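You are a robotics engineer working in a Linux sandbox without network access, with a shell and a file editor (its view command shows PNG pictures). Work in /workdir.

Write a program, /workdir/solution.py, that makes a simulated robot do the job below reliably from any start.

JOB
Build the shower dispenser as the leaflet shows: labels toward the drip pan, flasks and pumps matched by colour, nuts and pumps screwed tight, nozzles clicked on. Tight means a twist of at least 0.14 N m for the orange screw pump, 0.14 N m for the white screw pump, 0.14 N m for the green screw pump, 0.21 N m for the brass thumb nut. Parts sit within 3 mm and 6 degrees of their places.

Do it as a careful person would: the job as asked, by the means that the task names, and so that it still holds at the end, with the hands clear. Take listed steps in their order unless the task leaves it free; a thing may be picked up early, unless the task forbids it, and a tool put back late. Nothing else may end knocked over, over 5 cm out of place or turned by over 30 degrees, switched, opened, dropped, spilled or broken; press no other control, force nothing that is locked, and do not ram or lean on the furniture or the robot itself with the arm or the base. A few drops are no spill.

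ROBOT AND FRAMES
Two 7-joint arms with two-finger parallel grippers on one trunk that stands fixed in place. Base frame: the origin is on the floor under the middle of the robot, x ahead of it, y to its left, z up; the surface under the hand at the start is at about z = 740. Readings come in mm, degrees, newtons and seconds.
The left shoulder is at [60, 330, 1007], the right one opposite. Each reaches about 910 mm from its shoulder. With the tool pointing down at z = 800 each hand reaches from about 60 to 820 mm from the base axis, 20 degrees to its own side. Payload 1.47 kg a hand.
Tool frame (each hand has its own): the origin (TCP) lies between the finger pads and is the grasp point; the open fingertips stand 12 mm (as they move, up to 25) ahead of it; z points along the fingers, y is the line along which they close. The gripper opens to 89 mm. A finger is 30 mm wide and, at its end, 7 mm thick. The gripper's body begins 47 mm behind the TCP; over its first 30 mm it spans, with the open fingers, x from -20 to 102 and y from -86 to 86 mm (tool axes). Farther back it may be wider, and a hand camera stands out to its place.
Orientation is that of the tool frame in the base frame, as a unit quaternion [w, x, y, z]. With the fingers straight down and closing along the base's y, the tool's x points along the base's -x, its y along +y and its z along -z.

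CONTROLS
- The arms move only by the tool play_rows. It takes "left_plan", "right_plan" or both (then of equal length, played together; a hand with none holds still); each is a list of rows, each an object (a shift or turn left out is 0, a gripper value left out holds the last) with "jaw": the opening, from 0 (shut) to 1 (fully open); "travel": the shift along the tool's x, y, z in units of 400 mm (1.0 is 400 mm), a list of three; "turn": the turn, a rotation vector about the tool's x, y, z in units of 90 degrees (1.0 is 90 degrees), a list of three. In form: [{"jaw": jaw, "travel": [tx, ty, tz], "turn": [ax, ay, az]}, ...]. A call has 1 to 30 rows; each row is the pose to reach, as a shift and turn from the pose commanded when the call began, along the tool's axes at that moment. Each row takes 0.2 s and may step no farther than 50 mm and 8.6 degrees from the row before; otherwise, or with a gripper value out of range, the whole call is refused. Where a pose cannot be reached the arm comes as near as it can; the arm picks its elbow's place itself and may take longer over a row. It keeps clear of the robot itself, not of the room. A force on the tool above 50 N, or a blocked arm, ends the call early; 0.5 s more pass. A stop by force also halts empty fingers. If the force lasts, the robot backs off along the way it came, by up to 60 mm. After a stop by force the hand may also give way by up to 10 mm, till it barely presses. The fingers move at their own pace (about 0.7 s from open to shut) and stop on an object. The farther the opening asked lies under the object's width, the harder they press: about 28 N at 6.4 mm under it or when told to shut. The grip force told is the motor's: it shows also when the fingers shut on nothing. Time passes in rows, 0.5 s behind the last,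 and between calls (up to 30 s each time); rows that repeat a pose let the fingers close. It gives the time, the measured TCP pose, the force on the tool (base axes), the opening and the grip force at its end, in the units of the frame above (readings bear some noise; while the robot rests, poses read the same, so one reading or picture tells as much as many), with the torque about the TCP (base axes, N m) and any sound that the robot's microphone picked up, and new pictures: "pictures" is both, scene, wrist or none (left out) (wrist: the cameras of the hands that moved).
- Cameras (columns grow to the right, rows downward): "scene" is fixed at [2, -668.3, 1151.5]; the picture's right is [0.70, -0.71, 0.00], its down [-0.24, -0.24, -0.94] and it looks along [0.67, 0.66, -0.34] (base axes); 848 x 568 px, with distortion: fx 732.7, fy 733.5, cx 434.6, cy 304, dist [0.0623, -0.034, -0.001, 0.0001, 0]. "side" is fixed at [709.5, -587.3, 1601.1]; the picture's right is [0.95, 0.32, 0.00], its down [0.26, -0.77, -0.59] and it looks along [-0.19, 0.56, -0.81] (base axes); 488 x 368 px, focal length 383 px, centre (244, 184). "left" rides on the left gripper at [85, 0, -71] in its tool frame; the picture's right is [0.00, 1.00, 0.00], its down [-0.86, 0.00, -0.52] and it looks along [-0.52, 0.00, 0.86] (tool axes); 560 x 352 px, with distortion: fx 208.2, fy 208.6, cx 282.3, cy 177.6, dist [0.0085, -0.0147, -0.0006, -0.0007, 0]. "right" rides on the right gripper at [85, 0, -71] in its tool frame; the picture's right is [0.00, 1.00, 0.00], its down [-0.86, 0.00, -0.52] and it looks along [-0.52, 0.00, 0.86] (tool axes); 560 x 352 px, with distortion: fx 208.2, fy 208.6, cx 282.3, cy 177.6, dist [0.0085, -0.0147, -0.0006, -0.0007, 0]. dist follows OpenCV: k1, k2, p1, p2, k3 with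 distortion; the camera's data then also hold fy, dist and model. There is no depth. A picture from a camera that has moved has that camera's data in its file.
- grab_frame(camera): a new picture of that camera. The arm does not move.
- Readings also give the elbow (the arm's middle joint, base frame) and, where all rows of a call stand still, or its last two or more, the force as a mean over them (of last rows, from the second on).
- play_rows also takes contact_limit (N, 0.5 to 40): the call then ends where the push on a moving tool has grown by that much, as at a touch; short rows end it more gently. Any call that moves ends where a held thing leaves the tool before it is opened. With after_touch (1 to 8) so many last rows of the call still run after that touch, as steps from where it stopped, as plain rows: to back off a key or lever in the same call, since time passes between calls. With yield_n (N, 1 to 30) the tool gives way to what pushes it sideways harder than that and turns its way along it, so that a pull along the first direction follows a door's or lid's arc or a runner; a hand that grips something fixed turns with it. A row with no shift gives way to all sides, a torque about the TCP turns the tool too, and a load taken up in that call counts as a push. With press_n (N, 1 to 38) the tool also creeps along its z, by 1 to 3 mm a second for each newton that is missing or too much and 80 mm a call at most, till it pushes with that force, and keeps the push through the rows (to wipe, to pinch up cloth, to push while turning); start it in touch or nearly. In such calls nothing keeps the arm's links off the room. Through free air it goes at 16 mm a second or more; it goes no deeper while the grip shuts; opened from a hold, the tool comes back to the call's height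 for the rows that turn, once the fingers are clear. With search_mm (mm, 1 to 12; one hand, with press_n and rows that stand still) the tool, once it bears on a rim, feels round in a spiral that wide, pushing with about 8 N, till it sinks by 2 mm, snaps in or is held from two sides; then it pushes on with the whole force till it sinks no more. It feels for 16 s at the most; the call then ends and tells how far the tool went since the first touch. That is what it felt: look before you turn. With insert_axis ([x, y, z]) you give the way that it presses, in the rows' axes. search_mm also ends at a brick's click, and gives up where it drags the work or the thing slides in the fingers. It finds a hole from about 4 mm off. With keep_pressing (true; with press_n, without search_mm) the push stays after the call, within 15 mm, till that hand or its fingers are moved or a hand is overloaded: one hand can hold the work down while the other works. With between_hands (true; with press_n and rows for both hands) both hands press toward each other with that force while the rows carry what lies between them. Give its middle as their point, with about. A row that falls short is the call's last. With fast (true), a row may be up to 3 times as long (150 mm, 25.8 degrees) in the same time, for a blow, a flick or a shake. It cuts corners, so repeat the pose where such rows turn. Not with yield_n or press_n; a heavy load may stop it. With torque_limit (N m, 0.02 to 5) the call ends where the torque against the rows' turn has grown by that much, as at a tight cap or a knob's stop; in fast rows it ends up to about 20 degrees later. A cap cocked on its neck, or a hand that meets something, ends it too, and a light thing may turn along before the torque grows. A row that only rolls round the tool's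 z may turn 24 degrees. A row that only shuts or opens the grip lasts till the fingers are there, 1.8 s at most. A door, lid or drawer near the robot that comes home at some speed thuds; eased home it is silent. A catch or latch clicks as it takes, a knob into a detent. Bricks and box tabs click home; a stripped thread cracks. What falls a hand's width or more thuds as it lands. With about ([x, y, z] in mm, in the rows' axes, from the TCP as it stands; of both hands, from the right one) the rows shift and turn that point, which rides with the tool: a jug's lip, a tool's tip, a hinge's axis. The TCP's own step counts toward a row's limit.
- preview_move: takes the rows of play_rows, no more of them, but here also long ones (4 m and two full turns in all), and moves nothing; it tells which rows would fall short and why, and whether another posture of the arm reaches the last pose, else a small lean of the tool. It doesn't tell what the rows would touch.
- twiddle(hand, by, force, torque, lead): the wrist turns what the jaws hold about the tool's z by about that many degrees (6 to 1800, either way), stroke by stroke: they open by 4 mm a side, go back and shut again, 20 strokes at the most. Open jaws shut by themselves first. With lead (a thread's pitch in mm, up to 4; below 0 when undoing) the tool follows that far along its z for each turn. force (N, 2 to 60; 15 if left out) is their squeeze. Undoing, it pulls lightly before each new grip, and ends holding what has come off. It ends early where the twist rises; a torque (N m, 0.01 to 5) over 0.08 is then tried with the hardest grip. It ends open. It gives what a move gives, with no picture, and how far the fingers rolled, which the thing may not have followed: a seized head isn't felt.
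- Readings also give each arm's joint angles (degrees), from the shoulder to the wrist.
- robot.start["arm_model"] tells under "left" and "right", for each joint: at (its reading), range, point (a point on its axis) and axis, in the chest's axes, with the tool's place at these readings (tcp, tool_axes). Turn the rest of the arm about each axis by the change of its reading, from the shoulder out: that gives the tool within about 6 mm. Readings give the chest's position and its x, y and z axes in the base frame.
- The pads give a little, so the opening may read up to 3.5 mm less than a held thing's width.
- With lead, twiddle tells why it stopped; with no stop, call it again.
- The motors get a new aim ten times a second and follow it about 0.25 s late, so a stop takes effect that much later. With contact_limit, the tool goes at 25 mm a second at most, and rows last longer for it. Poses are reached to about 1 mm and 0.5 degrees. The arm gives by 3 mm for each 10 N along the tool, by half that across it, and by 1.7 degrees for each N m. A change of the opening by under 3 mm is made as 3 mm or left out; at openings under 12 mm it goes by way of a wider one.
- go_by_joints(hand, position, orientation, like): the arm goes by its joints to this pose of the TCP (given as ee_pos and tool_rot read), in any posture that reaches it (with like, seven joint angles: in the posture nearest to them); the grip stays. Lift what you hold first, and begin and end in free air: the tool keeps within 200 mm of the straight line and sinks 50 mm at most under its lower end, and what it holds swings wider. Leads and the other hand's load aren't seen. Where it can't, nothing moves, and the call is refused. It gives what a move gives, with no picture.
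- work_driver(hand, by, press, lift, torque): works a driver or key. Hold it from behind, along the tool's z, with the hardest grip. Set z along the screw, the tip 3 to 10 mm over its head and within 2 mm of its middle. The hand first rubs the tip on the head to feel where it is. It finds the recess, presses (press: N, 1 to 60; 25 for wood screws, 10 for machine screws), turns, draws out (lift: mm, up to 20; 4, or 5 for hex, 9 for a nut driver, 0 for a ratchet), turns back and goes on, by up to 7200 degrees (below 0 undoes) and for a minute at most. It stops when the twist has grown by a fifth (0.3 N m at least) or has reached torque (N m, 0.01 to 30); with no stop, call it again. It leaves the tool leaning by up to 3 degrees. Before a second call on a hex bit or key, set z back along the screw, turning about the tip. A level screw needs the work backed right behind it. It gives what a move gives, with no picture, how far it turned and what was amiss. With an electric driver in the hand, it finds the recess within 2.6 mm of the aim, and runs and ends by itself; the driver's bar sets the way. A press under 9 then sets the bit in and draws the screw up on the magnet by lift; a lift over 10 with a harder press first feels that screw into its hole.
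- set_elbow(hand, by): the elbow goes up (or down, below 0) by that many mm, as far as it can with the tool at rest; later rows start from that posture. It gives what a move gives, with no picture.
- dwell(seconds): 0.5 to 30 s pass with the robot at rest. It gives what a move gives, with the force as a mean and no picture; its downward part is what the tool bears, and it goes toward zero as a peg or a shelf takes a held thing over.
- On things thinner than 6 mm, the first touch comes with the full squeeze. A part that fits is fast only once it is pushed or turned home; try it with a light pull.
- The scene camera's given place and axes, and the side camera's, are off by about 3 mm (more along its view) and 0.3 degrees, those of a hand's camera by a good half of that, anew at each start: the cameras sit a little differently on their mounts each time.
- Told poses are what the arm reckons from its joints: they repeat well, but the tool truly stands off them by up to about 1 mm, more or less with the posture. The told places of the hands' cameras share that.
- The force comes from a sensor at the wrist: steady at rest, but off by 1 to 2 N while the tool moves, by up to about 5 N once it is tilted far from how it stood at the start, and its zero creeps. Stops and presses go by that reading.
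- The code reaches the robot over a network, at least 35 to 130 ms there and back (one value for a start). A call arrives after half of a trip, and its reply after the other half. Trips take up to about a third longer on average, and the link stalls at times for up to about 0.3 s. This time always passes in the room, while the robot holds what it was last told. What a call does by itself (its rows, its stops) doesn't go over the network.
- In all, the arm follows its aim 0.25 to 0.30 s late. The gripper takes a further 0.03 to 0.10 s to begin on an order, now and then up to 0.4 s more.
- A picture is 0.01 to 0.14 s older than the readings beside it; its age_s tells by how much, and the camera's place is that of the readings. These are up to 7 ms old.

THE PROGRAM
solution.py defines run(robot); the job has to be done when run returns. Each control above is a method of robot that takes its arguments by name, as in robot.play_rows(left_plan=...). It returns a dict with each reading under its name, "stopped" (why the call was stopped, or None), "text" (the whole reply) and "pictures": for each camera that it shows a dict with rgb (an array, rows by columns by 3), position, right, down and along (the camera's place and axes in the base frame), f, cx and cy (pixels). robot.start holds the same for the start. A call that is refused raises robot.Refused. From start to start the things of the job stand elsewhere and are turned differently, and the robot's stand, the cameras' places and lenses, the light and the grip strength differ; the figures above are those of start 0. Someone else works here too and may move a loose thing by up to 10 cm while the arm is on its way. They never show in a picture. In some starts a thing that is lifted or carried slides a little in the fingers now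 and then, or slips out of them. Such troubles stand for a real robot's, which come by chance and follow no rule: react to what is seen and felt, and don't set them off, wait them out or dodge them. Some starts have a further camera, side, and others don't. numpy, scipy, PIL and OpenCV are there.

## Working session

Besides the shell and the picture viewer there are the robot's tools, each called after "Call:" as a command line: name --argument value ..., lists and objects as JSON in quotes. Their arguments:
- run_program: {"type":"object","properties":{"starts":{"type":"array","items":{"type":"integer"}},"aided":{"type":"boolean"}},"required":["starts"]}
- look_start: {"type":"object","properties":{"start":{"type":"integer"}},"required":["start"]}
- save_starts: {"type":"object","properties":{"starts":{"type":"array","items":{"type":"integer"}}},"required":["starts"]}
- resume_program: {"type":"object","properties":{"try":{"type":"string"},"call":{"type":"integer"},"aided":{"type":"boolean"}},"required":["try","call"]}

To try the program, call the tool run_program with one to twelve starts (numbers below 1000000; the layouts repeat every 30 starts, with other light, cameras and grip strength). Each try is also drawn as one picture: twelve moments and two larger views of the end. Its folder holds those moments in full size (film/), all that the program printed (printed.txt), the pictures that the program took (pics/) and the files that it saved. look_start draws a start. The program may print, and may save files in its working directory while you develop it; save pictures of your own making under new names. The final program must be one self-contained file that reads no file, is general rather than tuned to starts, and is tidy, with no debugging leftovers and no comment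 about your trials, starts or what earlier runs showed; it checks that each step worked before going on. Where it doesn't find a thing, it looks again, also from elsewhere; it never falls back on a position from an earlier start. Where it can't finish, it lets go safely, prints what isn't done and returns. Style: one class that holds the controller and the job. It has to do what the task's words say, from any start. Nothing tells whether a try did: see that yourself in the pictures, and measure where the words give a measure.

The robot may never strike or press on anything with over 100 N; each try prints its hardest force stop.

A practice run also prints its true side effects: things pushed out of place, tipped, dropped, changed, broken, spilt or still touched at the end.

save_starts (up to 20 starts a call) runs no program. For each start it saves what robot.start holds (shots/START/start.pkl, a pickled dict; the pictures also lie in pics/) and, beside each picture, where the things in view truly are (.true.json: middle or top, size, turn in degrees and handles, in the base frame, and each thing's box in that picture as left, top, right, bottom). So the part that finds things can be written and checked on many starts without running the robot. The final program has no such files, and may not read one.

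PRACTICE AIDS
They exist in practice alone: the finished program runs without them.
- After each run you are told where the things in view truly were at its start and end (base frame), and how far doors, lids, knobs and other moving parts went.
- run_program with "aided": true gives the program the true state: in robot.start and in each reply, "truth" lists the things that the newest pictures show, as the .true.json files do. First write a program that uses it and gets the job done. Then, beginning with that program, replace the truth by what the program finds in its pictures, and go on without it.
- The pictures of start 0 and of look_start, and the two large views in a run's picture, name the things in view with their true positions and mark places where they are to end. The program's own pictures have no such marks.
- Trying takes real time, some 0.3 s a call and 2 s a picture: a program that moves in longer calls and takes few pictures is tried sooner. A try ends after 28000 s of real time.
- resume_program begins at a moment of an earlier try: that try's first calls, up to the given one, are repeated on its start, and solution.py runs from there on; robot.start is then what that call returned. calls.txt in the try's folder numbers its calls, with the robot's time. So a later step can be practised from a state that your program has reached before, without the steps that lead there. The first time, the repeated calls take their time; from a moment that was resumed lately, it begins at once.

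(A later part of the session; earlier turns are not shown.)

```bash
cd /workdir && sed -n 1,470p dev/job.py
```

```text
# --------------------------------------------------------------------------- grips and reach

SIDES = {"left": 1, "right": -1}
DOWN = np.diag([-1.0, 1.0, -1.0, 1.0])
OPEN, ROLLS, HEADROOM = 88.7, (15, 300), 20
GIVE = 0.8  # mm by which the commanded pose lies under the hand for each N of push
ANY_YAW, PITCHES = range(0, 360, 15), (0, -8, 8, -15, 15, -20, 20, -25, 25, -30, 30, -36, 36)
# Per kind: the width that is gripped, the lowest level of the fingertips, how far behind the tips
# the part's axis passes, the yaws of the hand, the turn that leaves the part looking the same,
# how far above its place the part meets the rim of what takes it, and how far above its place
# it stops before it is screwed or pressed home.
GRIPS = {
    "pan": Record(width=42, level=8, depth=8, yaws=(90, 270), period=180, entry=5, rest=0),
    "grid": Record(width=5.5, level=17, depth=6, yaws=(90, 270), period=180, entry=17, rest=0),
    "flask": Record(width=44, level=72, depth=18, yaws=(0, 90, 180, 270), period=360, entry=14, rest=0),
    "sleeve": Record(width=22, level=72, depth=18, yaws=ANY_YAW, period=15, entry=126, rest=0),
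    "yoke": Record(width=38, level=1.2, depth=4, yaws=(90, 270), period=180, entry=21, rest=0),
    "nut": Record(width=28, level=4, depth=8, yaws=ANY_YAW, period=15, entry=14, rest=8),
    "pump": Record(width=32, level=3, depth=8, yaws=ANY_YAW, period=15, entry=12, rest=6.5),
    "nozzle": Record(width=22, level=3, depth=8, yaws=(0, 180), period=360, entry=10, rest=5),
}
THREADS = {"nut": Record(lead=1.4, torque=0.34, calls=8), "pump": Record(lead=3.0, torque=0.24, calls=6)}
PECKS = [(0, 0, 0), (1, 0, 0), (-1, 0, 0), (0, 1, 0), (0, -1, 0), (0, 0, 0.4), (0, 0, -0.4)]
PECKS += [(size * np.cos(turn), size * np.sin(turn), 0) for size, count in ((1.9, 8), (3.0, 10))
          for turn in np.arange(count) * 2 * np.pi / count]
PROBES = [(0, 4), (0, 0), (2, 0), (-2, 0), (0, -2), (0, 2), (2.2, 2.2), (-2.2, -2.2), (2.2, -2.2), (-2.2, 2.2)]
LEAFLET = np.array([(800 + 0.35 * z, y, TABLE_Z + z) for y in range(-200, 201, 20) for z in range(0, 271, 15)])


def tool_pose(x, y, z, yaw, pitch=0.0):
    """A hand that points down; at yaw 0 its camera is on the robot's side."""
    return pose(x, y, z, yaw) @ twist([0, 0, 0, 0, pitch, 0]) @ DOWN


def grasp_of(grip, yaw, pitch):
    """The tool's pose in the frame of the part that it holds."""
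    lean = np.radians(pitch)
    height = grip.level + 15 * abs(np.sin(lean)) * (grip.level > 2) + grip.depth * np.cos(lean)
    return tool_pose(0, 0, height, yaw, pitch) @ pose(z=grip.depth - fingertip(grip.width))


def lowest(tool, opening):
    return carry(tool, corners_of(gripper_shape(opening)))[..., 2].min()


def overhang(grip, grasp):
    """How high over its support a part has to be let go, lest the fingertips touch first."""
    gap = lowest(grasp, grip.width)
    return 0.0 if gap > 0.5 else 3 - gap


def to_wrist(hand, tool):
    return tool[:3, 3] - 247 * tool[:3, 2] - [60, 330 * SIDES[hand], 1007]


def spare_reach(hand, tool):
    x, y, z = to_wrist(hand, tool) @ tool[:3, :3]
    return 649 - np.hypot(np.hypot(x, y) - 76, z)


def bearing(hand, tool):
    x, y, _ = to_wrist(hand, tool)
    return np.degrees(np.arctan2(y, x))


def heading(tool):
    return np.degrees(np.arctan2(-tool[0, 1], tool[1, 1]))


def roll_of(hand, tool):
    """The wrist's roll, from 0 to 360: at both ends the camera faces the shoulder."""
    return (SIDES[hand] * (heading(tool) - bearing(hand, tool)) + 20) % 360 - 20


def path(hand, start, end, stride):
    """Rows from one tool pose to another that turn the way round which the wrist allows."""
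    turn = SIDES[hand] * (roll_of(hand, end) - roll_of(hand, start)) + bearing(hand, end) - bearing(hand, start)
    lean = step_of(inverse(pose(yaw=turn) @ start) @ end)[3:]
    shift = end[:3, 3] - start[:3, 3]
    count = 1 + int(max(np.linalg.norm(shift) / stride, (abs(turn) + np.linalg.norm(lean)) / 8.2))
    rows = []
    for share in np.arange(1, count + 1) / count:
        rows.append(pose(yaw=share * turn) @ start @ twist([0, 0, 0, *share * lean]))
        rows[-1][:3, 3] = start[:3, 3] + share * shift
    return rows


def raised(frame, height):
    return pose(z=height) @ frame


def at_level(frame, level):
    return raised(frame, level - frame[2, 3])


def surface(thing, spacing=5):
    """Points along all edges of a thing, in the base frame."""
    number, place, _ = edge_points(thing.shape, np.array([0, 1e3, 0]), spacing)
    return carry(thing.pose, thing.shape[number, MIDDLE] + place * thing.shape[number, HALF])


def level_over(points, outline, tool):
    """The lowest level at which an outline that rides with the tool passes well over the points."""
    outline = carry(at_level(tool, 0), outline)
    aside = spatial.distance.cdist(outline[:, :2], points[:, :2])
    over = (points[:, 2] - outline[:, 2:] - 2 * (aside - 15).clip(0)).max()
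    return max(over, TABLE_Z + 10 - outline[:, 2].min()) + HEADROOM


def clearance(tool, opening, points):
    points = points[np.linalg.norm(points - carry(tool, [20, 0, -100]), axis=1) < 200]
    return distance_to(gripper_shape(opening), carry(inverse(tool), points)).min(initial=50)


def effort_of(hand, tool, opening, points, level):
    """How awkward a tool pose is; infinite if the hand can't come down to it from the level."""
    spare = min(spare_reach(hand, tool), spare_reach(hand, at_level(tool, level)))
    roll = roll_of(hand, tool)
    if spare < 5 or not ROLLS[0] < roll < ROLLS[1] or lowest(tool, opening) < TABLE_Z + 0.5:
        return np.inf
    gap = clearance(tool, opening, points)
    return 12 / min(gap, 15) + 20 / min(spare, 40) + abs(roll - 50) / 200 if gap > 1.5 else np.inf


def pinches(part):
    """Where the pads can hold a part: a middle, the closing line, the line along which they may lie,
    the width and half the length."""
    x, y, z = np.eye(3)
    middle, half = part.shape[0, MIDDLE], part.shape[0, HALF]
    if part.kind in ("pan", "grid"):
        half = np.r_[half[:2], {"pan": 9.75, "grid": 7.35}[part.kind]]
        middle = half * z
    if not part.shape[0, ROUND]:
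        long = half.argmax()
        found = [(middle, np.eye(3)[axis], np.eye(3)[long], 2 * half[axis], half[long]) for axis in range(3) if axis != long]
        return found + [(24 * z, x, y, 5.5, 12)] * (part.kind == "grid")
    up = part.pose[2, :3]
    turns = np.degrees(np.arctan2(up[1], up[0])) + (np.arange(0, 180, 30) if abs(up[2]) > 0.8 else np.array([0, -15, 15]))
    found = [(middle, carry(pose(yaw=turn), y), z, 2 * half[0], half[2]) for turn in turns]
    if part.kind in ("nut", "nozzle"):
        found.append((middle, z, found[0][1], 2 * half[2], 8))
    if part.kind == "nozzle":
        found += [(carry(pose(z=14, yaw=turn), -14.5 * x), carry(pose(yaw=turn), x), z, 51.3, 3.5) for turn in (-5, 5)]
    return found


def grasps_from_above(part, points):
    """Grasps of a part in any pose, each as deep as the table and the points around allow."""
    for middle, across, along, width, length in pinches(part):
        across, along = part.pose[:3, :3] @ across, part.pose[:3, :3] @ along
        if abs(across[2]) > 0.55:
            continue
        middle, down = carry(part.pose, middle), unit(across * across[2] - UP)
        line = middle + np.arange(0.5 - length, length, 1.0)[:, None] * along
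        offsets = np.linspace(-1, 1, 5) * np.clip(0.7 * length, 7, 45)
        for side, pitch, offset in itertools.product((1, -1), range(-60, 61, 10), offsets):
            frame = pose(*middle + offset * along)
            frame[:3, :3] = np.c_[np.cross(side * across, down), side * across, down]
            frame = frame @ twist([0, 0, 0, 0, pitch, 0])
            x, _, z = carry(inverse(frame), line).T
            for depth in (15, 11, 8, 6, 4, 2, 0, -2):
                tool = frame @ pose(z=depth - fingertip(width))
                bite = np.sum((abs(x) < 14) & (z < depth - 0.5) & (z > depth - 28))
                if bite >= 4 and lowest(tool, width) > TABLE_Z + 1 and clearance(tool, width + 10, points) > 2:
                    yield Record(grasp=inverse(part.pose) @ tool, width=width,
                                 effort=12 / bite + abs(offset) / 40 + abs(pitch) / 40 + 3 * abs(across[2]))
                    break


def ways_to_lay(part, hold):
    """Poses in which a held part can be let go on the table, and how far each is from standing well."""
    held, points = inverse(hold.grasp), surface(Record(shape=part.shape, pose=np.eye(4)), 8)
    upright = np.degrees(np.arctan2(held[0, 2], -held[2, 2]))
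    half = part.shape[0, HALF]
    steady = 0 if part.kind == "pump" else 0.65 * np.degrees(np.arctan2(half[:2].min(), half[2]))
    for pitch in {round(np.clip(wrap(upright + turn), -limit, limit)) for turn in (0, 90, 180, 270) for limit in (40, 50, 60)}:
        tool = tool_pose(0, 0, 0, 0, pitch)
        lies = tool @ held
        tilt, foot = tilt_of(lies), carry(lies, points)[:, 2].min()
        tilt = min(tilt, 180 - tilt) if part.kind in REVERSIBLE else tilt
        drop = max(0, foot + 1.5 - lowest(tool, hold.width))
        x, y, z = carry(lies, part.shape[0, MIDDLE])
        cost = tilt / 8 if tilt < steady else 14 + (z - foot) / 3 + 8 * (tilt > 125)
        if drop < 8:
            yield cost + drop / 2 + abs(pitch) / 30, pose(-x, -y, TABLE_Z + drop - foot) @ lies


def gap_between(first, second):
    """The distance between two poses, and the angle between them."""
    step = step_of(inverse(first) @ second)
    return np.linalg.norm(step[:3]), np.linalg.norm(step[3:])


# -------------------------------------------------------------------------------- the job

ATTEMPTS, FAIR_FIT, FAIR_SHARE, PRINTED = 12, 0.33, 0.22, 0.022
LOOSE_PARTS = [("flask", "orange"), ("flask", "green"), *[("sleeve", "black")] * 2, ("pan", "blue"),
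               ("yoke", "steel"), ("grid", "steel"), ("flask", "white"), *[("nut", "brass")] * 2,
               ("pump", "orange"), ("pump", "green"), ("pump", "white"), *[("nozzle", "black")] * 3]


class Builder:
    """Moves the two arms, keeps track of the parts and builds the dispenser.

    One hand works at a time. Whatever goes amiss raises a RuntimeError; the step is then taken
    up again, after what is held has been put back and what is lost has been found.
    """

    def __init__(self, robot):
        self.robot, self.now = robot, robot.start
        self.aim = {hand: self.tool(hand) for hand in SIDES}
        self.mounts, self.tints = dict.fromkeys(SIDES, MOUNT), dict.fromkeys(SIDES)
        self.base = new_part("base", "black", np.eye(4))
        self.parts, self.pockets = [], {}
        self.hand, self.sighted_by, self.held = "right", None, None
        self.rounds = 0

    # ---- moving

    def tool(self, hand=None):
        hand = hand or self.hand
        frame = pose(*self.now[hand + "_ee_pos"])
        frame[:3, :3] = Rotation.from_quat(np.roll(self.now[hand + "_tool_rot"], -1)).as_matrix()
        return frame

    def width(self):
        return self.now[self.hand + "_grip_width"]

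    def rows(self, poses):
        rows, turn = [], np.zeros(3)
        for frame in poses:
            shift, short = np.split(step_of(inverse(self.aim[self.hand]) @ frame), 2)
            turn = min(short, short - 360 * unit(short), key=lambda way: np.linalg.norm(way - turn))
            rows.append({"travel": (shift / 400).tolist(), "turn": (turn / 90).tolist()})
        return rows

    def play(self, poses, opening=None, **options):
        """Plays tool poses as rows, keeps track of the commanded pose and tells whether it is reached."""
        rows = self.rows(poses)
        if opening is not None:
            rows[0]["jaw"] = float(np.clip(opening / OPEN, 0, 1))
        self.now = self.robot.play_rows(**{self.hand + "_plan": rows}, **options)
        miss = step_of(inverse(poses[-1]) @ self.tool())
        arrived = (not self.now["stopped"] and "press_n" not in options
                   and np.linalg.norm(miss[:3]) < 4 and np.linalg.norm(miss[3:]) < 2)
        push = self.now[self.hand + "_wrist_force"][2]
        if arrived:
            self.aim[self.hand] = poses[-1] @ twist(miss * (0.15 if np.linalg.norm(miss[:3]) < 1.5 else 0.7))
        else:
            self.aim[self.hand] = raised(self.tool(), -GIVE * push * (push > 3.5))
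        if self.now.get("heard"): note("heard", self.now["heard"], self.tool()[:3, 3])  # dev
        if part := self.held:
            part.pose = self.tool() @ inverse(part.grasp)
            if self.width() < 1.5:
                self.held, part.lost = None, True
                note("SLIP from", show(part.origin), "at", show(part.pose), "to", show(poses[-1] @ inverse(part.grasp)), self.now["stopped"])  # dev
                raise RuntimeError(f"{part.name} slipped out of the fingers")
        return arrived

    def follow(self, rows, opening=None, **options):
        """Plays any number of rows and tells whether the last was reached."""
        while len(rows) > 20:
            if not self.play(rows[:16], opening, **options):
                return False
            rows = rows[16:]
        return self.play(rows, opening, **options)

    def move(self, target, opening=None, stride=40, rest=0, **options):
        """Goes straight to a pose and tells whether it got there."""
        return self.follow(path(self.hand, self.aim[self.hand], target, stride) + [target] * rest, opening, **options)

    def go(self, target, opening=None, **options):
        """Goes to a pose through what should be free air."""
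        if not self.move(target, opening, **options):
            note("short", show(target), show(self.tool()), self.now[self.hand + "_joint angles"], extra(self.now))  # dev
            if self.now["stopped"] or not self.move(target, opening, **options):
                raise RuntimeError(f"the {self.hand} hand did not get where it should")

    def top(self):
        return max([surface(part)[:, 2].max() for part in self.parts if part is not self.held and not part.lost]
                   + [TABLE_Z + POST_TOP])

    def travel(self, target, opening=None):
        """Takes the empty hand up over everything, across and down to a pose."""
        start, outline = self.aim[self.hand], corners_of(gripper_shape(20)).reshape(-1, 3)
        depth = max((outline @ -row[2, :3]).max() for row in [start] + path(self.hand, start, target, 40))
        level = self.top() + depth + HEADROOM
        if start[2, 3] < level - 1:
            self.go(at_level(start, level))
        self.go(at_level(target, max(level, target[2, 3])), opening)
        if target[2, 3] < level - 1:
            self.go(target, contact_limit=8)

    def convey(self, target):
        """Carries the held part to above a pose, slowly and no higher than what lies in the way demands."""
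        hand = Record(shape=gripper_shape(self.width()), pose=np.eye(4))
        outline = np.vstack([surface(hand, 14), carry(inverse(self.tool()), surface(self.held, 8))])
        points = np.vstack([surface(other, 10) for other in self.known() if other is not self.held])
        rows = [self.aim[self.hand]] + path(self.hand, self.aim[self.hand], target, 20)
        levels = np.maximum.accumulate([max(level_over(points, outline, row), rows[0][2, 3]) for row in rows])
        slope = 25 * np.arange(len(rows))
        levels = np.maximum.accumulate((levels - slope)[::-1])[::-1] + slope
        rows = [at_level(row, level) for row, level in zip(rows, levels)]
        note(" convey", np.round(levels[::3] + (outline @ target[2, :3]).min() - TABLE_Z).astype(int))  # dev
        if not self.follow(path(self.hand, self.aim[self.hand], rows[0], 25) + rows[1:]):
            self.go(at_level(self.aim[self.hand], levels[-1]), stride=20)
            self.go(rows[-1], stride=20)

    def reaches(self, poses):
        """Whether the arm could pass through the poses."""
        poses = [self.aim[self.hand]] + poses
        rows = sum((path(self.hand, *leg, 1e3)[::-7][::-1] for leg in zip(poses, poses[1:])), [])
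        reply = self.robot.preview_move(**{self.hand + "_plan": self.rows(rows)})
        if "would fall short: row" in reply["text"]: note("preview", reply["text"][:150])  # dev
        return "would fall short: row" not in reply["text"]

    def grip(self, opening):
        self.play([self.aim[self.hand]] * 2, opening)

    def raise_elbow(self):
        """An elbow that has swung far out leaves the shoulder no room to turn."""
        if abs(self.now[self.hand + "_joint angles"][2]) > 35:
            self.now = self.robot.set_elbow(hand=self.hand, by=200)

    def park(self):
        side = SIDES[self.hand]
        self.travel(tool_pose(400, 400 * side, 1100, 40 * side))

    def switch(self, hand):
        if hand != self.hand:
            self.park()
            self.hand = hand
        self.raise_elbow()

    # ---- looking

    def look(self):
        self.play([self.aim[self.hand]] * 2, pictures="wrist")
        lens, tool = self.now["pictures"][self.hand], self.tool()
        axes = np.transpose([lens["right"], lens["down"], lens["along"]])
        tool[:3, :3] = Rotation.from_matrix(axes @ MOUNT[:3, :3].T).as_matrix()
        image = cv2.GaussianBlur(np.asarray(lens["rgb"], np.float32), (0, 0), 0.6)
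        return Record(image=image, lens=lens, tool=tool, mount=self.mounts[self.hand], hand=self.hand,
                      tint=self.tints[self.hand], opening=self.width(), masks=None, layers={})

    def known(self):
        return [part for part in self.parts if not part.lost]

    def obstacles(self, but=None, also=()):
        return np.vstack([LEAFLET] + [surface(other) for other in self.known() + list(also) if other is not but])

    def tour(self):
        """Views of the whole table, by both hands."""
        views = []
        for hand, side in SIDES.items():
            self.switch(hand)
            for x, y, z, yaw in ((470, 290, 1000, 15), (620, 290, 1000, 15), (590, 280, 980, 90),
                                 (570, 40, 950, 90), (540, 20, 950, 180), (580, 10, 950, 0)):
                self.travel(tool_pose(x, side * y, max(z, self.top() + 50), side * yaw), OPEN)
                views.append(self.look())
                self.raise_elbow()
        return views

    def look_around(self, part):
        """Views of a part from four sides, from nearer if it is not lost."""
        self.rounds += 1
        middle, level, options = middle_of(part), self.top() + 50, []
        points = self.obstacles()
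        if part.lost:
            middle[2] = TABLE_Z
        heights = [level] if part.lost else [*np.arange(middle[2] + 70, level, 40), level]
        for hand, yaw, height, slope in itertools.product(SIDES, range(0, 360, 30), heights, (0.2, 0.5, 0.85)):
            tool = pose(*middle[:2], 0, yaw + 11 * self.rounds) @ tool_pose(85 - slope * (height + 71 - middle[2]), 0, height, 0)
            if effort_of(hand, tool, OPEN, points[:0], level) < np.inf and clearance(tool, OPEN, points) > 20:
                eye = (tool @ MOUNT)[:3, 3]
                cost = np.linalg.norm(eye - middle) + 120 * (hand != self.hand)
                cost += 0 if part.lost else 500 * hidden_share(part, eye, self.known())
                options.append(Record(hand=hand, tool=tool, way=unit(eye - middle), cost=cost))
        chosen, views = [], []
        while options and len(chosen) < 4:
            chosen.append(options.pop(np.argmin([option.cost for option in options])))
            for option in options:
                option.cost += 500 * max(0, 1 - np.linalg.norm(option.way - chosen[-1].way) / 0.8) ** 2
        for option in sorted(chosen, key=lambda one: (one.hand != self.hand, roll_of(one.hand, one.tool))):
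            self.switch(option.hand)
            if self.reaches([at_level(option.tool, level), option.tool]):
                self.travel(option.tool, OPEN)
                views.append(self.look())
        return views

    def sees(self, part, views, freedoms):
        """Fits the part to the views and tells whether it is really there."""
        before = part.pose
        quality = fit(part, views, self.known(), freedoms)
        share = colour_share(part, views, self.known())
        note(" see", part.kind, len(views), show(inverse(before) @ part.pose), f"q{quality:.2f} s{share:.2f}")  # dev
        if quality > FAIR_FIT and not share < FAIR_SHARE:
            return True
        part.pose = before
        return False

    def read_label(self, flask, views):
        """Turns the flask's frame to its label, or else to a side that no view shows."""
        marks = label_marks(flask, views, self.known())
        note(" label", np.round(marks * 100, 1))  # dev
        flask.pose = flask.pose @ pose(yaw=90 * np.argmax(np.nan_to_num(marks, nan=PRINTED)))
        return (marks > PRINTED).any()

    def survey(self):
        """Finds the base and all loose parts, and how the cameras sit on the hands."""
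        views = self.tour()
        self.tints = {hand: table_tint([view for view in views if view.hand == hand]) for hand in SIDES}
        for view in views:
            view.tint = self.tints[view.hand]
        if search(self.base, views, []) < 0.15:
            raise RuntimeError("the base is not to be seen")
        self.parts = [self.base]
        self.adjust_cameras(views)
        for kind, colour in LOOSE_PARTS:
            part = new_part(kind, colour, pose(*self.base.pose[:3, 3]))
            part.lost = search(part, views, self.known(), {"yoke": 16, "pump": 81.3}.get(kind, 0)) < 0.2
            self.parts.append(part)
        self.adjust_cameras(views)
        self.pockets = pocket_colours(self.base, views)
        for part in self.known()[1:]:
            part.lost = not self.sees(part, views_of(part, views, 4), on_table(part, 2))
            if part.kind == "flask" and not part.lost and not self.read_label(part, views):
                self.read_label(part, views + self.look_around(part))
        first, second = (part.pose[:3, 3] for part in max(
            itertools.combinations(self.loose("pump"), 2), key=lambda pair: gap_between(pair[0].pose, pair[1].pose)))
        yoke = self.loose("yoke")[0]
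        if not yoke.lost:
            self.parts.append(new_part("trestle", "wood", at_level(yoke.pose, TABLE_Z)))
        self.parts.append(new_part("rack", "wood", pose(
            *(first + second)[:2] / 2, TABLE_Z, np.degrees(np.arctan2(*(first - second)[1::-1])) + 90)))

    def adjust_cameras(self, views):
        for hand in SIDES:
            self.mounts[hand] = calibrate([view for view in views if view.hand == hand], self.base, self.known())

    def find(self, part):
        """Looks for a lost part near where it was, else all over the table, and then closely."""
        part.seat, guess = None, part.pose
        for views in (lambda: self.look_around(part), self.tour):
            views, others = views(), self.known()
            if locate(part, views, others) > 0.2:
                part.lost = False
                near = self.look_around(part)
                quality = locate(part, near, others, middle_of(part))
                note("found", part.name, show(part.pose), round(tilt_of(part.pose)), middle_of(part), round(quality, 2))  # dev
                if quality > FAIR_FIT:
                    if part.kind == "flask" and tilt_of(part.pose) < 1:
                        self.read_label(part, views + near)
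                    return
            part.pose, part.lost = guess, True
        if DEV: raise KeyError("lost")  # dev
        raise RuntimeError(f"{part.name} is not to be found")

    def inspect(self):
        """Looks at the dispenser from two sides and brings the poses of its parts up to date."""
        views, side = [], SIDES[self.hand]
        x, y, _ = self.base.pose[:3, 3]
        for dx, dy, yaw in ((-10, -20, 90), (5, 0, 0)):
            self.travel(tool_pose(x + dx, y + side * dy, self.top() + 55, side * yaw), OPEN)
            views.append(self.look())
        freedoms = np.diag([1.5, 1.5, 0.7, 0.05, 0.05, 0.4])
        if not self.sees(self.base, views, freedoms):
            search(self.base, views, [])
```

```bash
cd /workdir && sed -n 471,900p dev/job.py; cat dev/hook.py dev/build.py
```

```text
            if not self.sees(self.base, views, freedoms):
                raise RuntimeError("the base is not to be seen")
        for part in self.parts:
            if part.seat is not None:
                part.pose = self.base.pose @ part.seat
        self.sighted_by = self.hand
        return views

    def mind_slide(self):
        """Allows for how far the held part has slid between the pads; tells whether that could be seen."""
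        part = self.held
        slide = slide_between(part.first_view, self.look(), part.shape, inverse(part.first_grasp))
        part.last_view = LASTVIEW[0]  # dev
        if slide is not None:
            part.grasp = part.first_grasp @ inverse(slide)
            part.pose = self.tool() @ inverse(part.grasp)
        return slide is not None

    # ---- planning

    def loose(self, kind, colour=None):
        return [part for part in self.parts if part.kind == kind and colour in (None, part.colour) and part.seat is None]

    def plans(self, part, goal, pitches=PITCHES, also=()):
        """Hands and grasps that bring the part to the goal, the easiest first."""
        grip, plans, top = GRIPS[part.kind], [], self.top()
        points = self.obstacles(part, also)
        foot = top + HEADROOM - corners_of(part.shape)[..., 2].min() * (pitches != [0])
        for pitch, hand in itertools.product(pitches, SIDES):
            cost = abs(pitch) / 10 + 0.7 * (hand != self.hand)
            if len(plans) > 5 and cost + 2.6 > sorted(plan.effort for plan in plans)[5]:
                continue
            grasps = {yaw: grasp_of(grip, yaw, pitch) for yaw in grip.yaws}
            drop = overhang(grip, grasps[grip.yaws[0]])
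            pick, place = ({yaw: effort_of(hand, frame @ grasp, grip.width + room, points, max(foot + grasp[2, 3], top + 50))
                            for yaw, grasp in grasps.items()}
                           for frame, room in ((part.pose, 12), (raised(goal, drop), 8)))
            for here in grip.yaws:
                there = min((yaw for yaw in grip.yaws if (yaw - here) % grip.period == 0), key=place.get)
                effort = cost + pick[here] + place[there] + part.tried.count((hand, pitch, here))
                if effort < np.inf:
                    plans.append(Record(effort=effort, part=part, hand=hand, grasp=grasps[here], width=grip.width,
                                        out=UP, key=(hand, pitch, here), goal=goal @ pose(yaw=there - here),
                                        level=max(foot + grasps[here][2, 3], top + 50)))
        return sorted(plans, key=lambda plan: plan.effort)

    def choose(self, plans):
        """The first of the plans whose poses the arm can really reach."""
        for plan in plans[:20]:
            self.switch(plan.hand)
            stops = [frame @ plan.grasp for frame in (plan.part.pose, plan.goal)]
            if self.reaches([frame for stop in stops
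                             for frame in (at_level(stop, plan.level), stop, at_level(stop, plan.level))]):
                plan.part.tried.append(plan.key)
                note("plan", plan.key, round(plan.effort, 1))  # dev
                return plan
        return None

    def free_spots(self, part, lies, yaws):
        """Poses on the bare table of a part that lies so over the origin, the roomiest first."""
        things = spatial.cKDTree(self.obstacles(part)[:, :2])
        outline = surface(Record(shape=part.shape, pose=lies), 15)
        places = np.array(list(itertools.product(range(420, 640, 15), range(-450, 451, 25), [0])))
        spots = []
        for yaw in yaws:
            points = (places[:, None] + carry(pose(yaw=yaw), outline))[..., :2]
            room = np.minimum(things.query(points)[0], 1.5 * (points[..., 0] - 380)).min(1)
            merit = room.clip(None, 100) - abs(places[:, 1]) / 20 - places[:, 0] / 20
            spots += [(merit[index], pose(*places[index], yaw) @ lies) for index in np.argsort(-merit)[:90] if room[index] > 10]
        return [spot for _, spot in sorted(spots, key=lambda pair: -pair[0])]

    def holds(self, part):
        """Hands and grasps that can take a part however it lies."""
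        points, holds = self.obstacles(), []
        around = points[np.linalg.norm(points - middle_of(part), axis=1) < 350]
        for hold, hand in itertools.product(grasps_from_above(part, around), SIDES):
            tool, level = part.pose @ hold.grasp, self.top() + 70
            key = (hand, *np.round(tool[:3, 2] * 4), *np.round(tool[:3, 3] / 15))
            effort = hold.effort + effort_of(hand, tool, hold.width + 10, around, level) + 2 * part.tried.count(key)
            if effort < np.inf:
                holds.append(Record(effort=effort + 0.5 * (hand != self.hand), part=part, hand=hand, grasp=hold.grasp,
                                    width=hold.width, out=-tool[:3, 2], key=key, level=level))
        note("holds", len(holds))  # dev
        return holds

    def plans_to_lay(self, part):
        """Plans that put a part on the table: upright, else with its top toward the robot for the next grip."""
        points, plans, kinds = self.obstacles(part), [], []
        options = [(hold.effort + cost, hold, lies) for hold in self.holds(part) for cost, lies in ways_to_lay(part, hold)]
        for cost, hold, lies in sorted(options, key=lambda option: option[0]):
            kind = (hold.hand, *np.round((part.pose @ hold.grasp)[:3, [0, 2]].ravel() * 4), round(tilt_of(lies) / 20))
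            if kind in kinds:
                continue
            kinds.append(kind)
            efforts = [(effort_of(hold.hand, spot @ hold.grasp, hold.width + 8, points, hold.level)
                        + 2 * spot[0, 2] + rank / 200, rank, spot)
                       for rank, spot in enumerate(self.free_spots(part, lies, range(0, 360, 30))) if rank % 5 == 0]
            effort, _, spot = min(efforts, default=(np.inf, 0, None))
            if effort < np.inf:
                plans.append(Record(**{**vars(hold), "effort": cost + effort, "goal": spot}))
            if len(plans) == 16 or len(kinds) == 40:
                break
        return sorted(plans, key=lambda plan: plan.effort)

    def plans_to_turn(self, part, goal):
        """Plans that take a lying pump straight to its goal."""
        points, plans = self.obstacles(part), []
        for hold in self.holds(part):
            if (lean := 180 - tilt_of(hold.grasp)) < 70:
                level = self.top() + HEADROOM + TUBE + hold.grasp[2, 3]
                effort, yaw = min((effort_of(hold.hand, goal @ pose(yaw=yaw) @ hold.grasp, hold.width + 8, points, level), yaw)
                                  for yaw in range(0, 360, 20))
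                if effort < np.inf:
                    plans.append(Record(**{**vars(hold), "effort": hold.effort + effort + lean / 20, "goal": goal @ pose(yaw=yaw)}))
        return sorted(plans, key=lambda plan: plan.effort)[::2]

    # ---- handling

    def approach(self, plan):
        """Brings the open fingers round the part, looking at it twice on the way, and shuts them."""
        part, grasp, views = plan.part, plan.grasp, []
        above = surface(part)[:, 2].max() + 15 - lowest(part.pose @ grasp, plan.width)
        back = pose(*plan.out * min(above / plan.out[2], 70))
        self.travel(at_level(back @ part.pose @ grasp, self.top() + 50), OPEN)
        for shift in (3, 1.2):
            view = self.look()
            if views_of(part, [view], 1) and hidden_share(part, (view.tool @ view.mount)[:3, 3], self.known()) < 0.5:
                views.append(view)
                if not self.sees(part, [view], on_table(part, shift)):
                    part.lost = True
                    raise RuntimeError(f"{part.name} is not where it was")
            if shift == 3:
                self.go(back @ part.pose @ grasp, plan.width + 12, contact_limit=8)
        fit(part, views, self.known(), on_table(part, 1, 0.5))
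        if not self.move(part.pose @ grasp, contact_limit=6):
            self.move(part.pose @ grasp, contact_limit=4)
        if gap_between(part.pose @ grasp, self.tool())[0] < 3:
            self.grip(0)
        note(" grip", self.width(), show(inverse(part.pose @ grasp) @ self.tool()))  # dev
        if abs(self.width() - plan.width) > 2.5:
            part.lost = True
            self.grip(plan.width + 12)
            self.go(back @ self.aim[self.hand])
            raise RuntimeError(f"{part.name} did not come between the fingers")

    def pick(self, plan):
        part = plan.part
        self.approach(plan)
        held = inverse(self.tool()) @ part.pose
        held[1, 3] = inverse(plan.grasp)[1, 3]
        self.held, part.grasp, part.origin = part, inverse(held), part.pose
        part.first_view, part.first_grasp = self.look(), part.grasp
        self.go(pose(*25 * plan.out) @ self.aim[self.hand], contact_limit=10)

    def let_go(self):
        part, self.held = self.held, None
        self.grip(self.width() + 8)
        self.go(raised(self.aim[self.hand], 45))

    def hover(self, goal):
        """Brings the held part over a goal and tells whether its pose in the hand is still known."""
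        self.convey(goal @ self.held.grasp)
        known = self.mind_slide()
        self.go(at_level(goal @ self.held.grasp, self.aim[self.hand][2, 3]))
        return known

    def put_down(self, spot):
        part = self.held
        self.hover(spot)
        self.move(raised(spot @ part.grasp, 25), contact_limit=6)
        self.move(raised(spot @ part.grasp, -2), stride=10, contact_limit=4)
        self.let_go()
        part.pose = spot

    def set_aside(self, part, goal, pitches=PITCHES, also=()):
        """Moves a part to a spot on the table from which it can be brought to its goal."""
        for spot in self.free_spots(part, pose(z=TABLE_Z), (0, -15, 15))[:90:3]:
            part.pose, stands = spot, part.pose
            onward = self.plans(part, goal, pitches, also)
            part.pose = stands
            if onward and (plan := self.choose(self.plans(part, spot))):
                note("aside", show(spot))  # dev
                self.pick(plan)
                self.put_down(plan.goal)
                return True
        return False

    def lay_down(self, part):
        """Takes a part however it lies and puts it on the bare table, upright if the grip allows it."""
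        plan = self.choose(self.plans_to_lay(part))
        if not plan:
            raise RuntimeError(f"{part.name} is out of reach")
        note("lay", show(plan.goal), round(tilt_of(plan.goal)), "tilts", round(180 - tilt_of(part.pose @ plan.grasp)), round(180 - tilt_of(plan.goal @ plan.grasp)))  # dev
        self.pick(plan)
        self.put_down(plan.goal)
        part.lost = True
        self.find(part)

    def recover(self):
        """Puts back what is still held, finds what is lost and stands up what has fallen."""
        if part := self.held:
            self.go(raised(self.aim[self.hand], 10))
            self.put_down(part.origin)
            part.lost = True
        for part in self.parts:
            if part.lost:
                self.sighted_by = None
                self.find(part)
        for part in self.parts:
            if part.seat is None and part.kind != "pump" and tilt_of(part.pose) > 1:
                self.lay_down(part)
                if tilt_of(part.pose) > 1:
                    raise RuntimeError(f"{part.name} does not stand yet")

    # ---- fitting

    def lower(self, goal, entry, force):
        """Lowers the held part, slowly where it meets the rim, and gives the height that is left."""
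        tool = goal @ self.held.grasp
        slowly = [raised(tool, height) for height in np.arange(entry + 2, max(entry - 8, -3), -1.0)]
        if self.move(raised(tool, entry + 3), rest=1, contact_limit=force + 2) and self.play(slowly, contact_limit=force):
            self.move(raised(tool, -3), stride=20, contact_limit=7)
        self.mind_slide()
        left = step_of(inverse(goal) @ self.held.pose)
        note(" lower", np.round(left, 1), self.now[self.hand + "_wrist_force"])  # dev
        return left[2]

    def back_off(self, goal, entry):
        self.go(at_level(self.aim[self.hand], (goal @ self.held.grasp)[2, 3] + entry + 3), stride=10)

    def insert(self, goal, entry):
        """Lowers the held part into its seat; where it lands on the rim, lifts it and tries beside."""
        for x, y, yaw in PECKS:
            if self.lower(goal @ pose(x, y, 0, yaw), entry, 3.5) < min(entry / 2, 10):
                return
            self.back_off(goal, entry)
        raise RuntimeError(f"{self.held.name} does not go in")

    def start_on(self, goal, entry):
        """Starts a nut, pump or nozzle on its stud: feels the rim beside it, then where it sinks deeper."""
        heights = {}
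        for probe in PROBES:
            if (height := self.lower(goal @ pose(*probe), entry, 8)) < entry + 3:
                heights[probe] = height
                rim, deepest = max(heights.values()), min(heights, key=heights.get)
                if rim - heights[deepest] > 1.5:
                    if deepest != probe:
                        self.back_off(goal, entry)
                        height = self.lower(goal @ pose(*deepest), entry, 8)
                    if rim - height > 4.5 or rim - self.push(goal) > 3.8:
                        return
                    del heights[deepest]
            self.back_off(goal, entry)
        raise RuntimeError(f"{self.held.name} does not go on")

    def push(self, goal):
        """Pushes the held part firmly down and gives the height that is left."""
        self.play([self.aim[self.hand]] * 8, press_n=16, insert_axis=(-self.tool()[2, :3]).tolist())
        self.move(self.tool())
        self.mind_slide()
        note(" push", round(step_of(inverse(goal) @ self.held.pose)[2], 1))  # dev
        return step_of(inverse(goal) @ self.held.pose)[2]

    def place(self, plan):
        """Brings a part to its seat, or onto the stud on which it is to be fastened."""
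        part, grip = plan.part, GRIPS[plan.part.kind]
        seat = inverse(self.base.pose) @ plan.goal
        if self.sighted_by != self.hand:
            self.inspect()
        self.pick(plan)
        goal = self.base.pose @ seat
        if not self.hover(goal):
            raise RuntimeError(f"{part.name} has shifted in the fingers")
        b = Record(**vars(self.base)); self.sees(b, [part.last_view], np.diag([3, 3, 0, 0, 0, 1]))  # dev
        if grip.rest:
            self.start_on(goal, grip.entry)
        else:
            drop = overhang(grip, plan.grasp)
            self.insert(raised(goal, drop), grip.entry - drop)
        part.seat = raised(seat, grip.rest)
        self.let_go()
        part.pose = self.base.pose @ part.seat

    def tighten(self, part):
        """Screws a nut or pump down until the twist has twice risen to its torque."""
        thread, grip = THREADS[part.kind], GRIPS[part.kind]
        plan = self.choose(self.plans(part, part.pose, [0]))
        if not plan:
            raise RuntimeError(f"{part.name} is out of reach")
        self.approach(plan)
        centre = part.pose[:2, 3]
        floor = (raised(self.base.pose @ part.seat, -grip.rest) @ plan.grasp)[2, 3]
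        tight = 0
        for _ in range(thread.calls):
            self.now = self.robot.twiddle(hand=self.hand, by=120 if tight else 720, force=28 if tight else 15,
                                          lead=thread.lead, torque=thread.torque)
            tight += "torque asked for" in (self.now["stopped"] or "")
            tool = self.aim[self.hand] = self.tool()
            note(" screw", self.now.get("fingers rolled"), tight, np.round(tool[:3, 3] - [*centre, floor], 1), self.now["stopped"] if not tight else "", self.now.get("heard"))  # dev
            self.move(tool_pose(*centre, max(tool[2, 3], floor), heading(tool)), grip.width + 10)
            if tight == 2:
                break
        self.go(raised(self.aim[self.hand], 45))
        if tight < 2:
            raise RuntimeError(f"{part.name} does not get tight")

    def press(self, point, force, yaws=ANY_YAW):
        """Presses with the shut fingertips down to a point on the dispenser; tells whether it got home."""
        tools = [self.base.pose @ tool_pose(*point, yaw) @ pose(z=-fingertip(0)) for yaw in yaws]
        _, hand, tool = min(((effort_of(hand, tool, 0, LEAFLET, self.top() + 50) + (hand != self.hand), hand, tool)
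                             for hand in SIDES for tool in tools), key=lambda option: option[0])
        self.switch(hand)
        self.travel(raised(tool, 30), 0)
        self.move(raised(tool, 9), stride=10, contact_limit=5)
        self.play([raised(tool, height) for height in np.linspace(7, -GIVE * force - 8, 24)], contact_limit=force)
        left, snapped = self.tool()[2, 3] - tool[2, 3], "snap" in str(self.now.get("heard"))
        note(" press", force, round(left, 1), snapped, self.now[hand + "_wrist_force"], bool(self.now["stopped"]))  # dev
        self.go(raised(tool, 45))
        return snapped or abs(left) < 3.2

    def fasten(self, part, seat):
        """Whatever a part needs once it has been let go."""
        x, y, z = seat[:3, 3]
        if part.kind in THREADS:
            self.tighten(part)
        elif part.kind == "nozzle":
            if not any(self.press((x, y, z + 18), force) for force in (30, 38)):
                raise RuntimeError("the nozzle does not click on")
        elif part.kind == "yoke":
            for _ in range(3):
                if all([self.press((x, side * FLASK_PITCH / 2, z + 6), 10, (90, 270)) for side in (-1, 1)]):
                    break

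    def confirm(self, part, seat):
        """Checks from several sides that a part sits in its place."""
        part.seat = seat
        self.grip(OPEN)
        views = [self.look()] + self.inspect()
        for _ in range(2):
            place = part.pose = self.base.pose @ seat
            seen = self.sees(part, views, np.diag([1.2, 1.2, 2, 1, 1, 1.5 * (GRIPS[part.kind].period > 15)]))
            off, part.pose = abs(step_of(inverse(place) @ part.pose)), place
            marks = label_marks(part, views, self.known())[0] if part.kind == "flask" else 1
            if part.kind == "flask": note(" label", round(marks * 100, 1))  # dev
            if seen and (off < [3, 3, 3.5, 3, 3, 5]).all() and marks > PRINTED:
                return
            views = self.look_around(part)
        if DEV: raise KeyError("unconfirmed")  # dev
        part.lost = True
        raise RuntimeError(f"{part.name} does not sit in its place")

    # ---- the steps

    def free_yoke(self):
        """Sets the yoke aside if the flasks, once in, would bar the hand's way to it."""
        yoke, goal = self.loose("yoke")[0], self.base.pose @ pose(FLASK_X, 0, PLATE + SLEEVE_TOP)
        coming = [new_part(kind, colour, self.base.pose @ seat)
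                  for kind, colour, seat in self.steps() if kind in ("flask", "sleeve")]
        if not yoke.tried and not any(plan.effort < 8 for plan in self.plans(yoke, goal, also=coming)):
            self.set_aside(yoke, goal, also=coming)

    def bring(self, kind, colour, seat):
        """Takes the handiest part of a kind to the seat, by way of the table if need be."""
        if kind == "flask" and len(self.loose(kind)) == 3:
            self.free_yoke()
        pitches, parts = [0] if kind == "nut" else PITCHES, self.loose(kind, colour)
        for _ in range(2):
            goal = self.base.pose @ seat
            plans = sum((self.plans(part, goal, pitches) if tilt_of(part.pose) < 20 else self.plans_to_turn(part, goal)
                         for part in parts), [])
            if plan := self.choose(sorted(plans, key=lambda found: found.effort)):
                self.place(plan)
                return plan.part
            if kind == "pump" or not self.set_aside(parts[0], goal, pitches):
                break
        self.lay_down(parts[0])
        raise RuntimeError(f"{parts[0].name} had to be moved first")

    def install(self, kind, colour, seat):
        part = None
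        for _ in range(ATTEMPTS):
            try:
                self.recover()
                if part is None or part.seat is None:
                    part = self.bring(kind, colour, seat)
                self.fasten(part, seat)
                self.confirm(part, at_level(part.seat, seat[2, 3]))
                return True
            except (RuntimeError, self.robot.Refused) as setback:
                print(f"Trying again: {setback}.")
        return False

    def steps(self):
        yoke_level = PLATE + SLEEVE_TOP
        yield "pan", "blue", pose(PAN_X, 0, PLATE)
        yield "grid", "steel", pose(PAN_X, 0, PLATE + 3.6)
        for colour, y in self.pockets.items():
            yield "flask", colour, pose(FLASK_X, y, PLATE)
        for y in (POST_Y, -POST_Y):
            yield "sleeve", "black", pose(FLASK_X, y, PLATE)
        yield "yoke", "steel", pose(FLASK_X, 0, yoke_level)
        for y in (POST_Y, -POST_Y):
            yield "nut", "brass", pose(FLASK_X, y, yoke_level + 6)
        for colour, y in self.pockets.items():
            yield "pump", colour, pose(FLASK_X, y, yoke_level + 9)
        for y in POCKETS:
            yield "nozzle", "black", pose(FLASK_X, y, yoke_level + 33)

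    def build(self):
        self.survey()
        for step in self.steps():
            self.install(*step)
        self.park()


def run(robot):
    Builder(robot).build()


# ---- dev only
import pickle, base64, traceback, time, zlib
np.set_printoptions(suppress=True, linewidth=200, precision=2)
DEV = True; NOTES = []; TAP = None
def note(*a): NOTES.append(f'[{TAP.n0 + len(TAP.log)}] ' + ' '.join(str(x) for x in a))
_print = print
def print(*a): note('!!', *a); _print(f'[{TAP.n0 + len(TAP.log)}]', *a)
def show(f):
    s = step_of(f); return '(%.1f %.1f %.1f|%.1f %.1f %.1f)' % tuple(s)
def extra(r):
    return ' | '.join(l[:400] for l in r['text'].split('\n') if l and not l.startswith(('left_', 'right_', 'chest', 'clock', 'left joints', 'right joints')))
class Tap:
    def __init__(s, robot): s.r, s.start, s.log, s.n0 = robot, robot.start, [], 0
    def __getattr__(s, n):
        f = getattr(s.r, n)
        if not callable(f) or n == 'Refused': return f
        def g(**k):
            r = f(**k); d = dict(r)
            d['pictures'] = {h: {**p, 'rgb': cv2.imencode('.png', np.asarray(p['rgb']))[1]} for h, p in r.get('pictures', {}).items()}
            s.log.append((n, k, d)); return r
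        return g
FITS = []; _fit = fit
def fit(part, views, others, freedoms):
    before = part.pose; q = _fit(part, views, others, freedoms)
    FITS.append((TAP.n0 + len(TAP.log), part.kind, part.colour, before, part.pose, q, [(v.call, v.mount) for v in views], [(o.kind, o.colour, o.pose) for o in others if o is not part], freedoms))
    return q
LASTVIEW = [None]; _look = Builder.look
def look(self):
    v = _look(self); v.call = TAP.n0 + len(TAP.log) - 1; LASTVIEW[0] = v; return v
Builder.look = look
def run(robot):
    global TAP
    tap = TAP = Tap(robot); b = Builder(tap); first = 0; cps = {}
    def cp(i):
        for p in b.parts:
            if p is not b.held: p.first_view = p.last_view = None
        cps[i] = pickle.dumps((i, tap.n0 + len(tap.log), {k: v for k, v in b.__dict__.items() if k not in ('robot', 'now')}))
    try:
        if STATE:
            first, tap.n0, st = pickle.loads(zlib.decompress(base64.b64decode(STATE))); b.__dict__.update(st)
        else:
            b.survey()
        if EXTRA: exec(EXTRA, globals(), dict(b=b, robot=tap, cp=cp))
        for i, step in enumerate(b.steps()):
            if i < first: continue
            cp(i)
            if i >= LAST: break
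            note(f'== step {i} {step[0]} {step[1]} t={b.now.get("clock")} cpu={time.process_time():.0f}')
            if not b.install(*step): print('FAILED step', i); break
        else:
            b.park(); print('all done')
    except Exception:
        note(traceback.format_exc()); print(traceback.format_exc()[-160:])
    cp(200)
    open('notes.txt', 'w').write('\n'.join(NOTES) + '\n')
    pickle.dump(cps, open('cps.pkl', 'wb')); pickle.dump((tap.log, FITS, tap.n0), open('log.pkl', 'wb'))
# build.py [final] [from=RUN:STEP] [last=N] [extra=FILE]
import sys,pickle,base64,zlib,glob
a=dict(x.split('=') if '=' in x else (x,1) for x in sys.argv[1:])
s=''.join(open('/workdir/dev/'+f).read() for f in('vis.py','vis2.py','vis3.py','job.py'))
if 'final' in a:
    s=''.join(l for l in s.splitlines(True) if not l.rstrip().endswith('# dev'))
else:
    st=''
    if 'from' in a:
        r,i=a['from'].split(':');d=glob.glob(f'/workdir/runs/{r}')[0];c=pickle.load(open(d+'/cps.pkl','rb'))[int(i)]
        st=base64.b64encode(zlib.compress(c)).decode();print('resume',d,'call',pickle.loads(c)[1])
    s+=open('/workdir/dev/hook.py').read()+f"STATE={st!r}\nLAST={a.get('last',99)}\nEXTRA={open(a['extra']).read() if 'extra' in a else ''!r}\n"
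open('/workdir/solution.py','w').write(s);compile(s,'s','exec')
```

```bash
cd /workdir && cat dev/off.py dev/sim.py dev/q.py dev/q2.py dev/ed.py dev/pics.py dev/n.sh; ls runs | tail -30; du -sh runs; df -h /workdir | tail -1
```

```text
import pickle,json,glob,time,sys
exec(open('dev/vis.py').read()+open('dev/vis2.py').read()+open('dev/vis3.py').read())
note=print
np.set_printoptions(suppress=True,linewidth=200,precision=2)
def mkview(r,h,mount=MOUNT):
    p=r['pictures'][h];tool=np.eye(4);tool[:3,:3]=Rotation.from_matrix(np.array([p['right'],p['down'],p['along']]).T@MOUNT[:3,:3].T).as_matrix();tool[:3,3]=r[h+'_ee_pos']
    rgb=p['rgb'] if p['rgb'].ndim==3 else cv2.imdecode(p['rgb'],1)
    return Record(image=cv2.GaussianBlur(rgb.astype('f4'),(0,0),.6),rgb=rgb,lens=p,tool=tool,mount=mount,opening=r[h+'_grip_width'],hand=h,masks=None,layers={},tint=None)
def truth(s):
    al={}
    for f in glob.glob(f'shots/{s%30}/pics/*.true.json'):
        for t in json.load(open(f))['things']: al[(t['name'],tuple(t['centre']))]=t
    out=[]
    for t in al.values():
        k=[k for k in OUTLINES if k in t['name']][-1] if 'yoke' not in t['name'] else 'yoke'
        x,y,z=t['centre'];a=t['yaw']+90
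        if k=='nozzle': x+=14.5*np.cos(np.radians(a));y+=14.5*np.sin(np.radians(a))
        out.append((k,x,y,a))
    return out
def draw(view,parts,sc=2,only=None):
    im=cv2.resize(view.rgb,None,fx=sc,fy=sc,interpolation=cv2.INTER_CUBIC)
    for p in only or parts:
        t=trace(view,p,parts,2)
        if t:
            for u,o,w in zip(t.pixel,t.offset,t.weight): cv2.circle(im,tuple(np.round(u*sc+(sc-1)/2).astype(int)),1,(0,255,255) if abs(o)<.9 and w>.3 else (255,0,255),-1)
    return im
def show(f): return '(%.1f %.1f %.1f|%.1f %.1f %.1f)' % tuple(step_of(f))
class Run:
    def __init__(s,name):
        s.d=glob.glob(f'runs/{name}')[0];x=pickle.load(open(s.d+'/log.pkl','rb'));s.L,s.F=x[:2];s.n0=x[2] if len(x)>2 else 0
    def view(s,c,mount=MOUNT):
        r=s.L[c-s.n0][2];v=mkview(r,list(r['pictures'])[0],mount);v.call=c;v.tint=s.tint(v.hand);return v
    def tint(s,h):
        if not hasattr(s,'T'):
            s.T=pickle.loads(pickle.load(open(s.d+'/cps.pkl','rb'))[200])[2].get('tints') if s.n0 else None
            if not s.T: V=[mkview(r,k) for n,_,r in s.L[:60] for k in r.get('pictures',{})][:12];s.T={k:table_tint([v for v in V if v.hand==k]) for k in('left','right')}
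        return s.T[h]
    def shots(s,a=0,b=1e9): return [i+s.n0 for i,x in enumerate(s.L) if x[2].get('pictures') and a<=i+s.n0<b]
    def fit(s,call,kind=None,i=-1):
        c,k,col,before,after,q,vs,oth,fr=[f for f in s.F if f[0]==call and kind in(None,f[1])][i]
        p=new_part(k,col,after);p.before=before;p.q=q;p.fr=fr
        return p,[s.view(*v) for v in vs],[new_part(*o) for o in oth]
def save(ims,cols,out='v/a.png'):
    h=max(i.shape[0] for i in ims);w=max(i.shape[1] for i in ims);M=np.zeros((h*-(-len(ims)//cols),w*cols,3),'u1')
    for n,i in enumerate(ims): M[n//cols*h:n//cols*h+i.shape[0],n%cols*w:n%cols*w+i.shape[1]]=i
    cv2.imwrite(out,M[...,::-1])
def label(im,t): im=im.copy();cv2.putText(im,str(t),(4,14),0,.5,(255,255,0));return im
def state(R,i=200): return pickle.loads(pickle.load(open(R.d+'/cps.pkl','rb'))[i])[2]
def views(R,a,b):
    st=state(R);V=[R.view(c) for c in R.shots(a,b)]
    for v in V: v.mount=st['mounts'][v.hand]
    return V
def crop(v,p,parts,sc=4,r=45):
    im=draw(v,parts,sc,[p]);u=project(v,carry(inverse(v.tool@v.mount),middle_of(p)))*sc
    return label(cv2.getRectSubPix(im,(int(2*r*sc),int(2*r*sc)),(float(u[0]),float(u[1]))),v.call)
exec(open('dev/off.py').read());exec(open('dev/job.py').read());DEV=False
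def builder(R,i=200):
    b=Builder.__new__(Builder);b.__dict__.update(state(R,i))
    for p in b.parts: p.shape=shape_of(p.kind,p.colour)
    return b
exec(open('dev/sim.py').read())
_n=note;note=lambda *a:None if a[0][0]==' ' else _n(*a)
for n,a,e in(('019_start40',350,360),('019_start42',125,134)):
    R=Run(n);b=builder(R);V=views(R,a,e);p=[x for x in b.parts if x.lost][0]
    locate(p,V,b.known());p.lost=False;t=time.time();P=b.plans_to_lay(p);print(n,time.time()-t)
    for q in P[:8]: print(' ',round(q.effort,1),q.hand,q.width,(p.pose@q.grasp)[:3,2],round(180-tilt_of(p.pose@q.grasp)),'->',q.goal[:3,3],round(tilt_of(q.goal)),(q.goal@q.grasp)[:3,2])
exec(open('dev/off.py').read())
L=pickle.load(open('runs/004_start0/log.pkl','rb')) if __import__('os').path.exists('runs/004_start0/log.pkl') else None
mount=pose(*MOUNT[:3,3])@twist([-2.6,-1.2,2.1,-0.21,-0.05,0.16])@pose(*-MOUNT[:3,3])@MOUNT
ims=[]
last=None
for n,k,r in L:
    if 'left_ee_pos' in r: last=r
    if 'left' in r.get('pictures',{}) and abs(last['left_ee_pos'][2]-999.8)<.2:
        rr=dict(last);rr['pictures']=r['pictures'];v=mkview(rr,'left',mount)
        if round(v.opening) not in(89,45,22):continue
        sc=4;im=cv2.resize((255*(r['pictures']['left']['rgb']/255)**.55).astype('u1'),None,fx=sc,fy=sc,interpolation=cv2.INTER_CUBIC)
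        sh=gripper_shape(v.opening)[:8];num,pl,tg=edge_points(sh,MOUNT[:3,3],1.5)
        pts=sh[num][:,MIDDLE]+pl*sh[num][:,HALF]
        for u,nn in zip(project(v,carry(inverse(mount),pts)),num):
            if nn%2==0 or 1: cv2.circle(im,tuple(np.round(u*sc+(sc-1)/2).astype(int)),1,[(0,255,0),(255,0,0),(0,255,255),(255,255,0)][nn//2],-1)
        ims.append(im[130*sc:352*sc,100*sc:290*sc]);print(v.opening)
from PIL import Image
Image.fromarray(np.hstack(ims[:2])).save('v/a.png')
def edit(f,*pairs):
    s=open('/workdir/dev/'+f).read()
    for a,b in zip(pairs[::2],pairs[1::2]):
        assert s.count(a)==1,(s.count(a),a)
        s=s.replace(a,b)
    open('/workdir/dev/'+f,'w').write(s)
def between(f,a,b,new):
    s=open('/workdir/dev/'+f).read();assert s.count(a)==1,(s.count(a),a);i=s.index(a);j=s.index(b,i) if b else len(s)
    open('/workdir/dev/'+f,'w').write(s[:i]+new+s[j:])
# pics.py RUN cols scale call|a-b|f:call[:kind] ... -> v/a.png
exec(open('dev/off.py').read())
R=Run(sys.argv[1]);sc=float(sys.argv[3]);ims=[]
for a in sys.argv[4:]:
    if a.startswith('f:'):
        a=a.split(':');p,V,O=R.fit(int(a[1]),*a[2:]);ims+=[label(draw(v,[p]+O,sc,[p]),v.call) for v in V]
    else:
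        x=[int(i) for i in a.split('-')];ims+=[label(cv2.resize(R.view(c).rgb,None,fx=sc,fy=sc,interpolation=cv2.INTER_CUBIC),c) for c in R.shots(x[0],x[-1]+1)]
save(ims,int(sys.argv[2]))
#!/bin/bash
# n.sh RUN a b : notes between calls
awk -v a=$2 -v b=$3 '{n=substr($1,2)+0; if(n>=a&&n<b) print}' /workdir/runs/$1/notes.txt | grep -v 'see base\|preview' | cut -c1-${4:-150}
005_start24
005_start28
005_start3
005_start9
006_start0
007_start0
008_start0
008_start1
008_start9
009_start9
010_start9
011_start9
012_start9
013_start9
014_start9
015_start9
016_start9
017_start31
018_start32
018_start33
018_start34
018_start35
019_start36
019_start37
019_start38
019_start39
019_start40
019_start41
019_start42
019_start43
1.8G	runs
/dev/vda        252G  3.3G   78G   4% /
```

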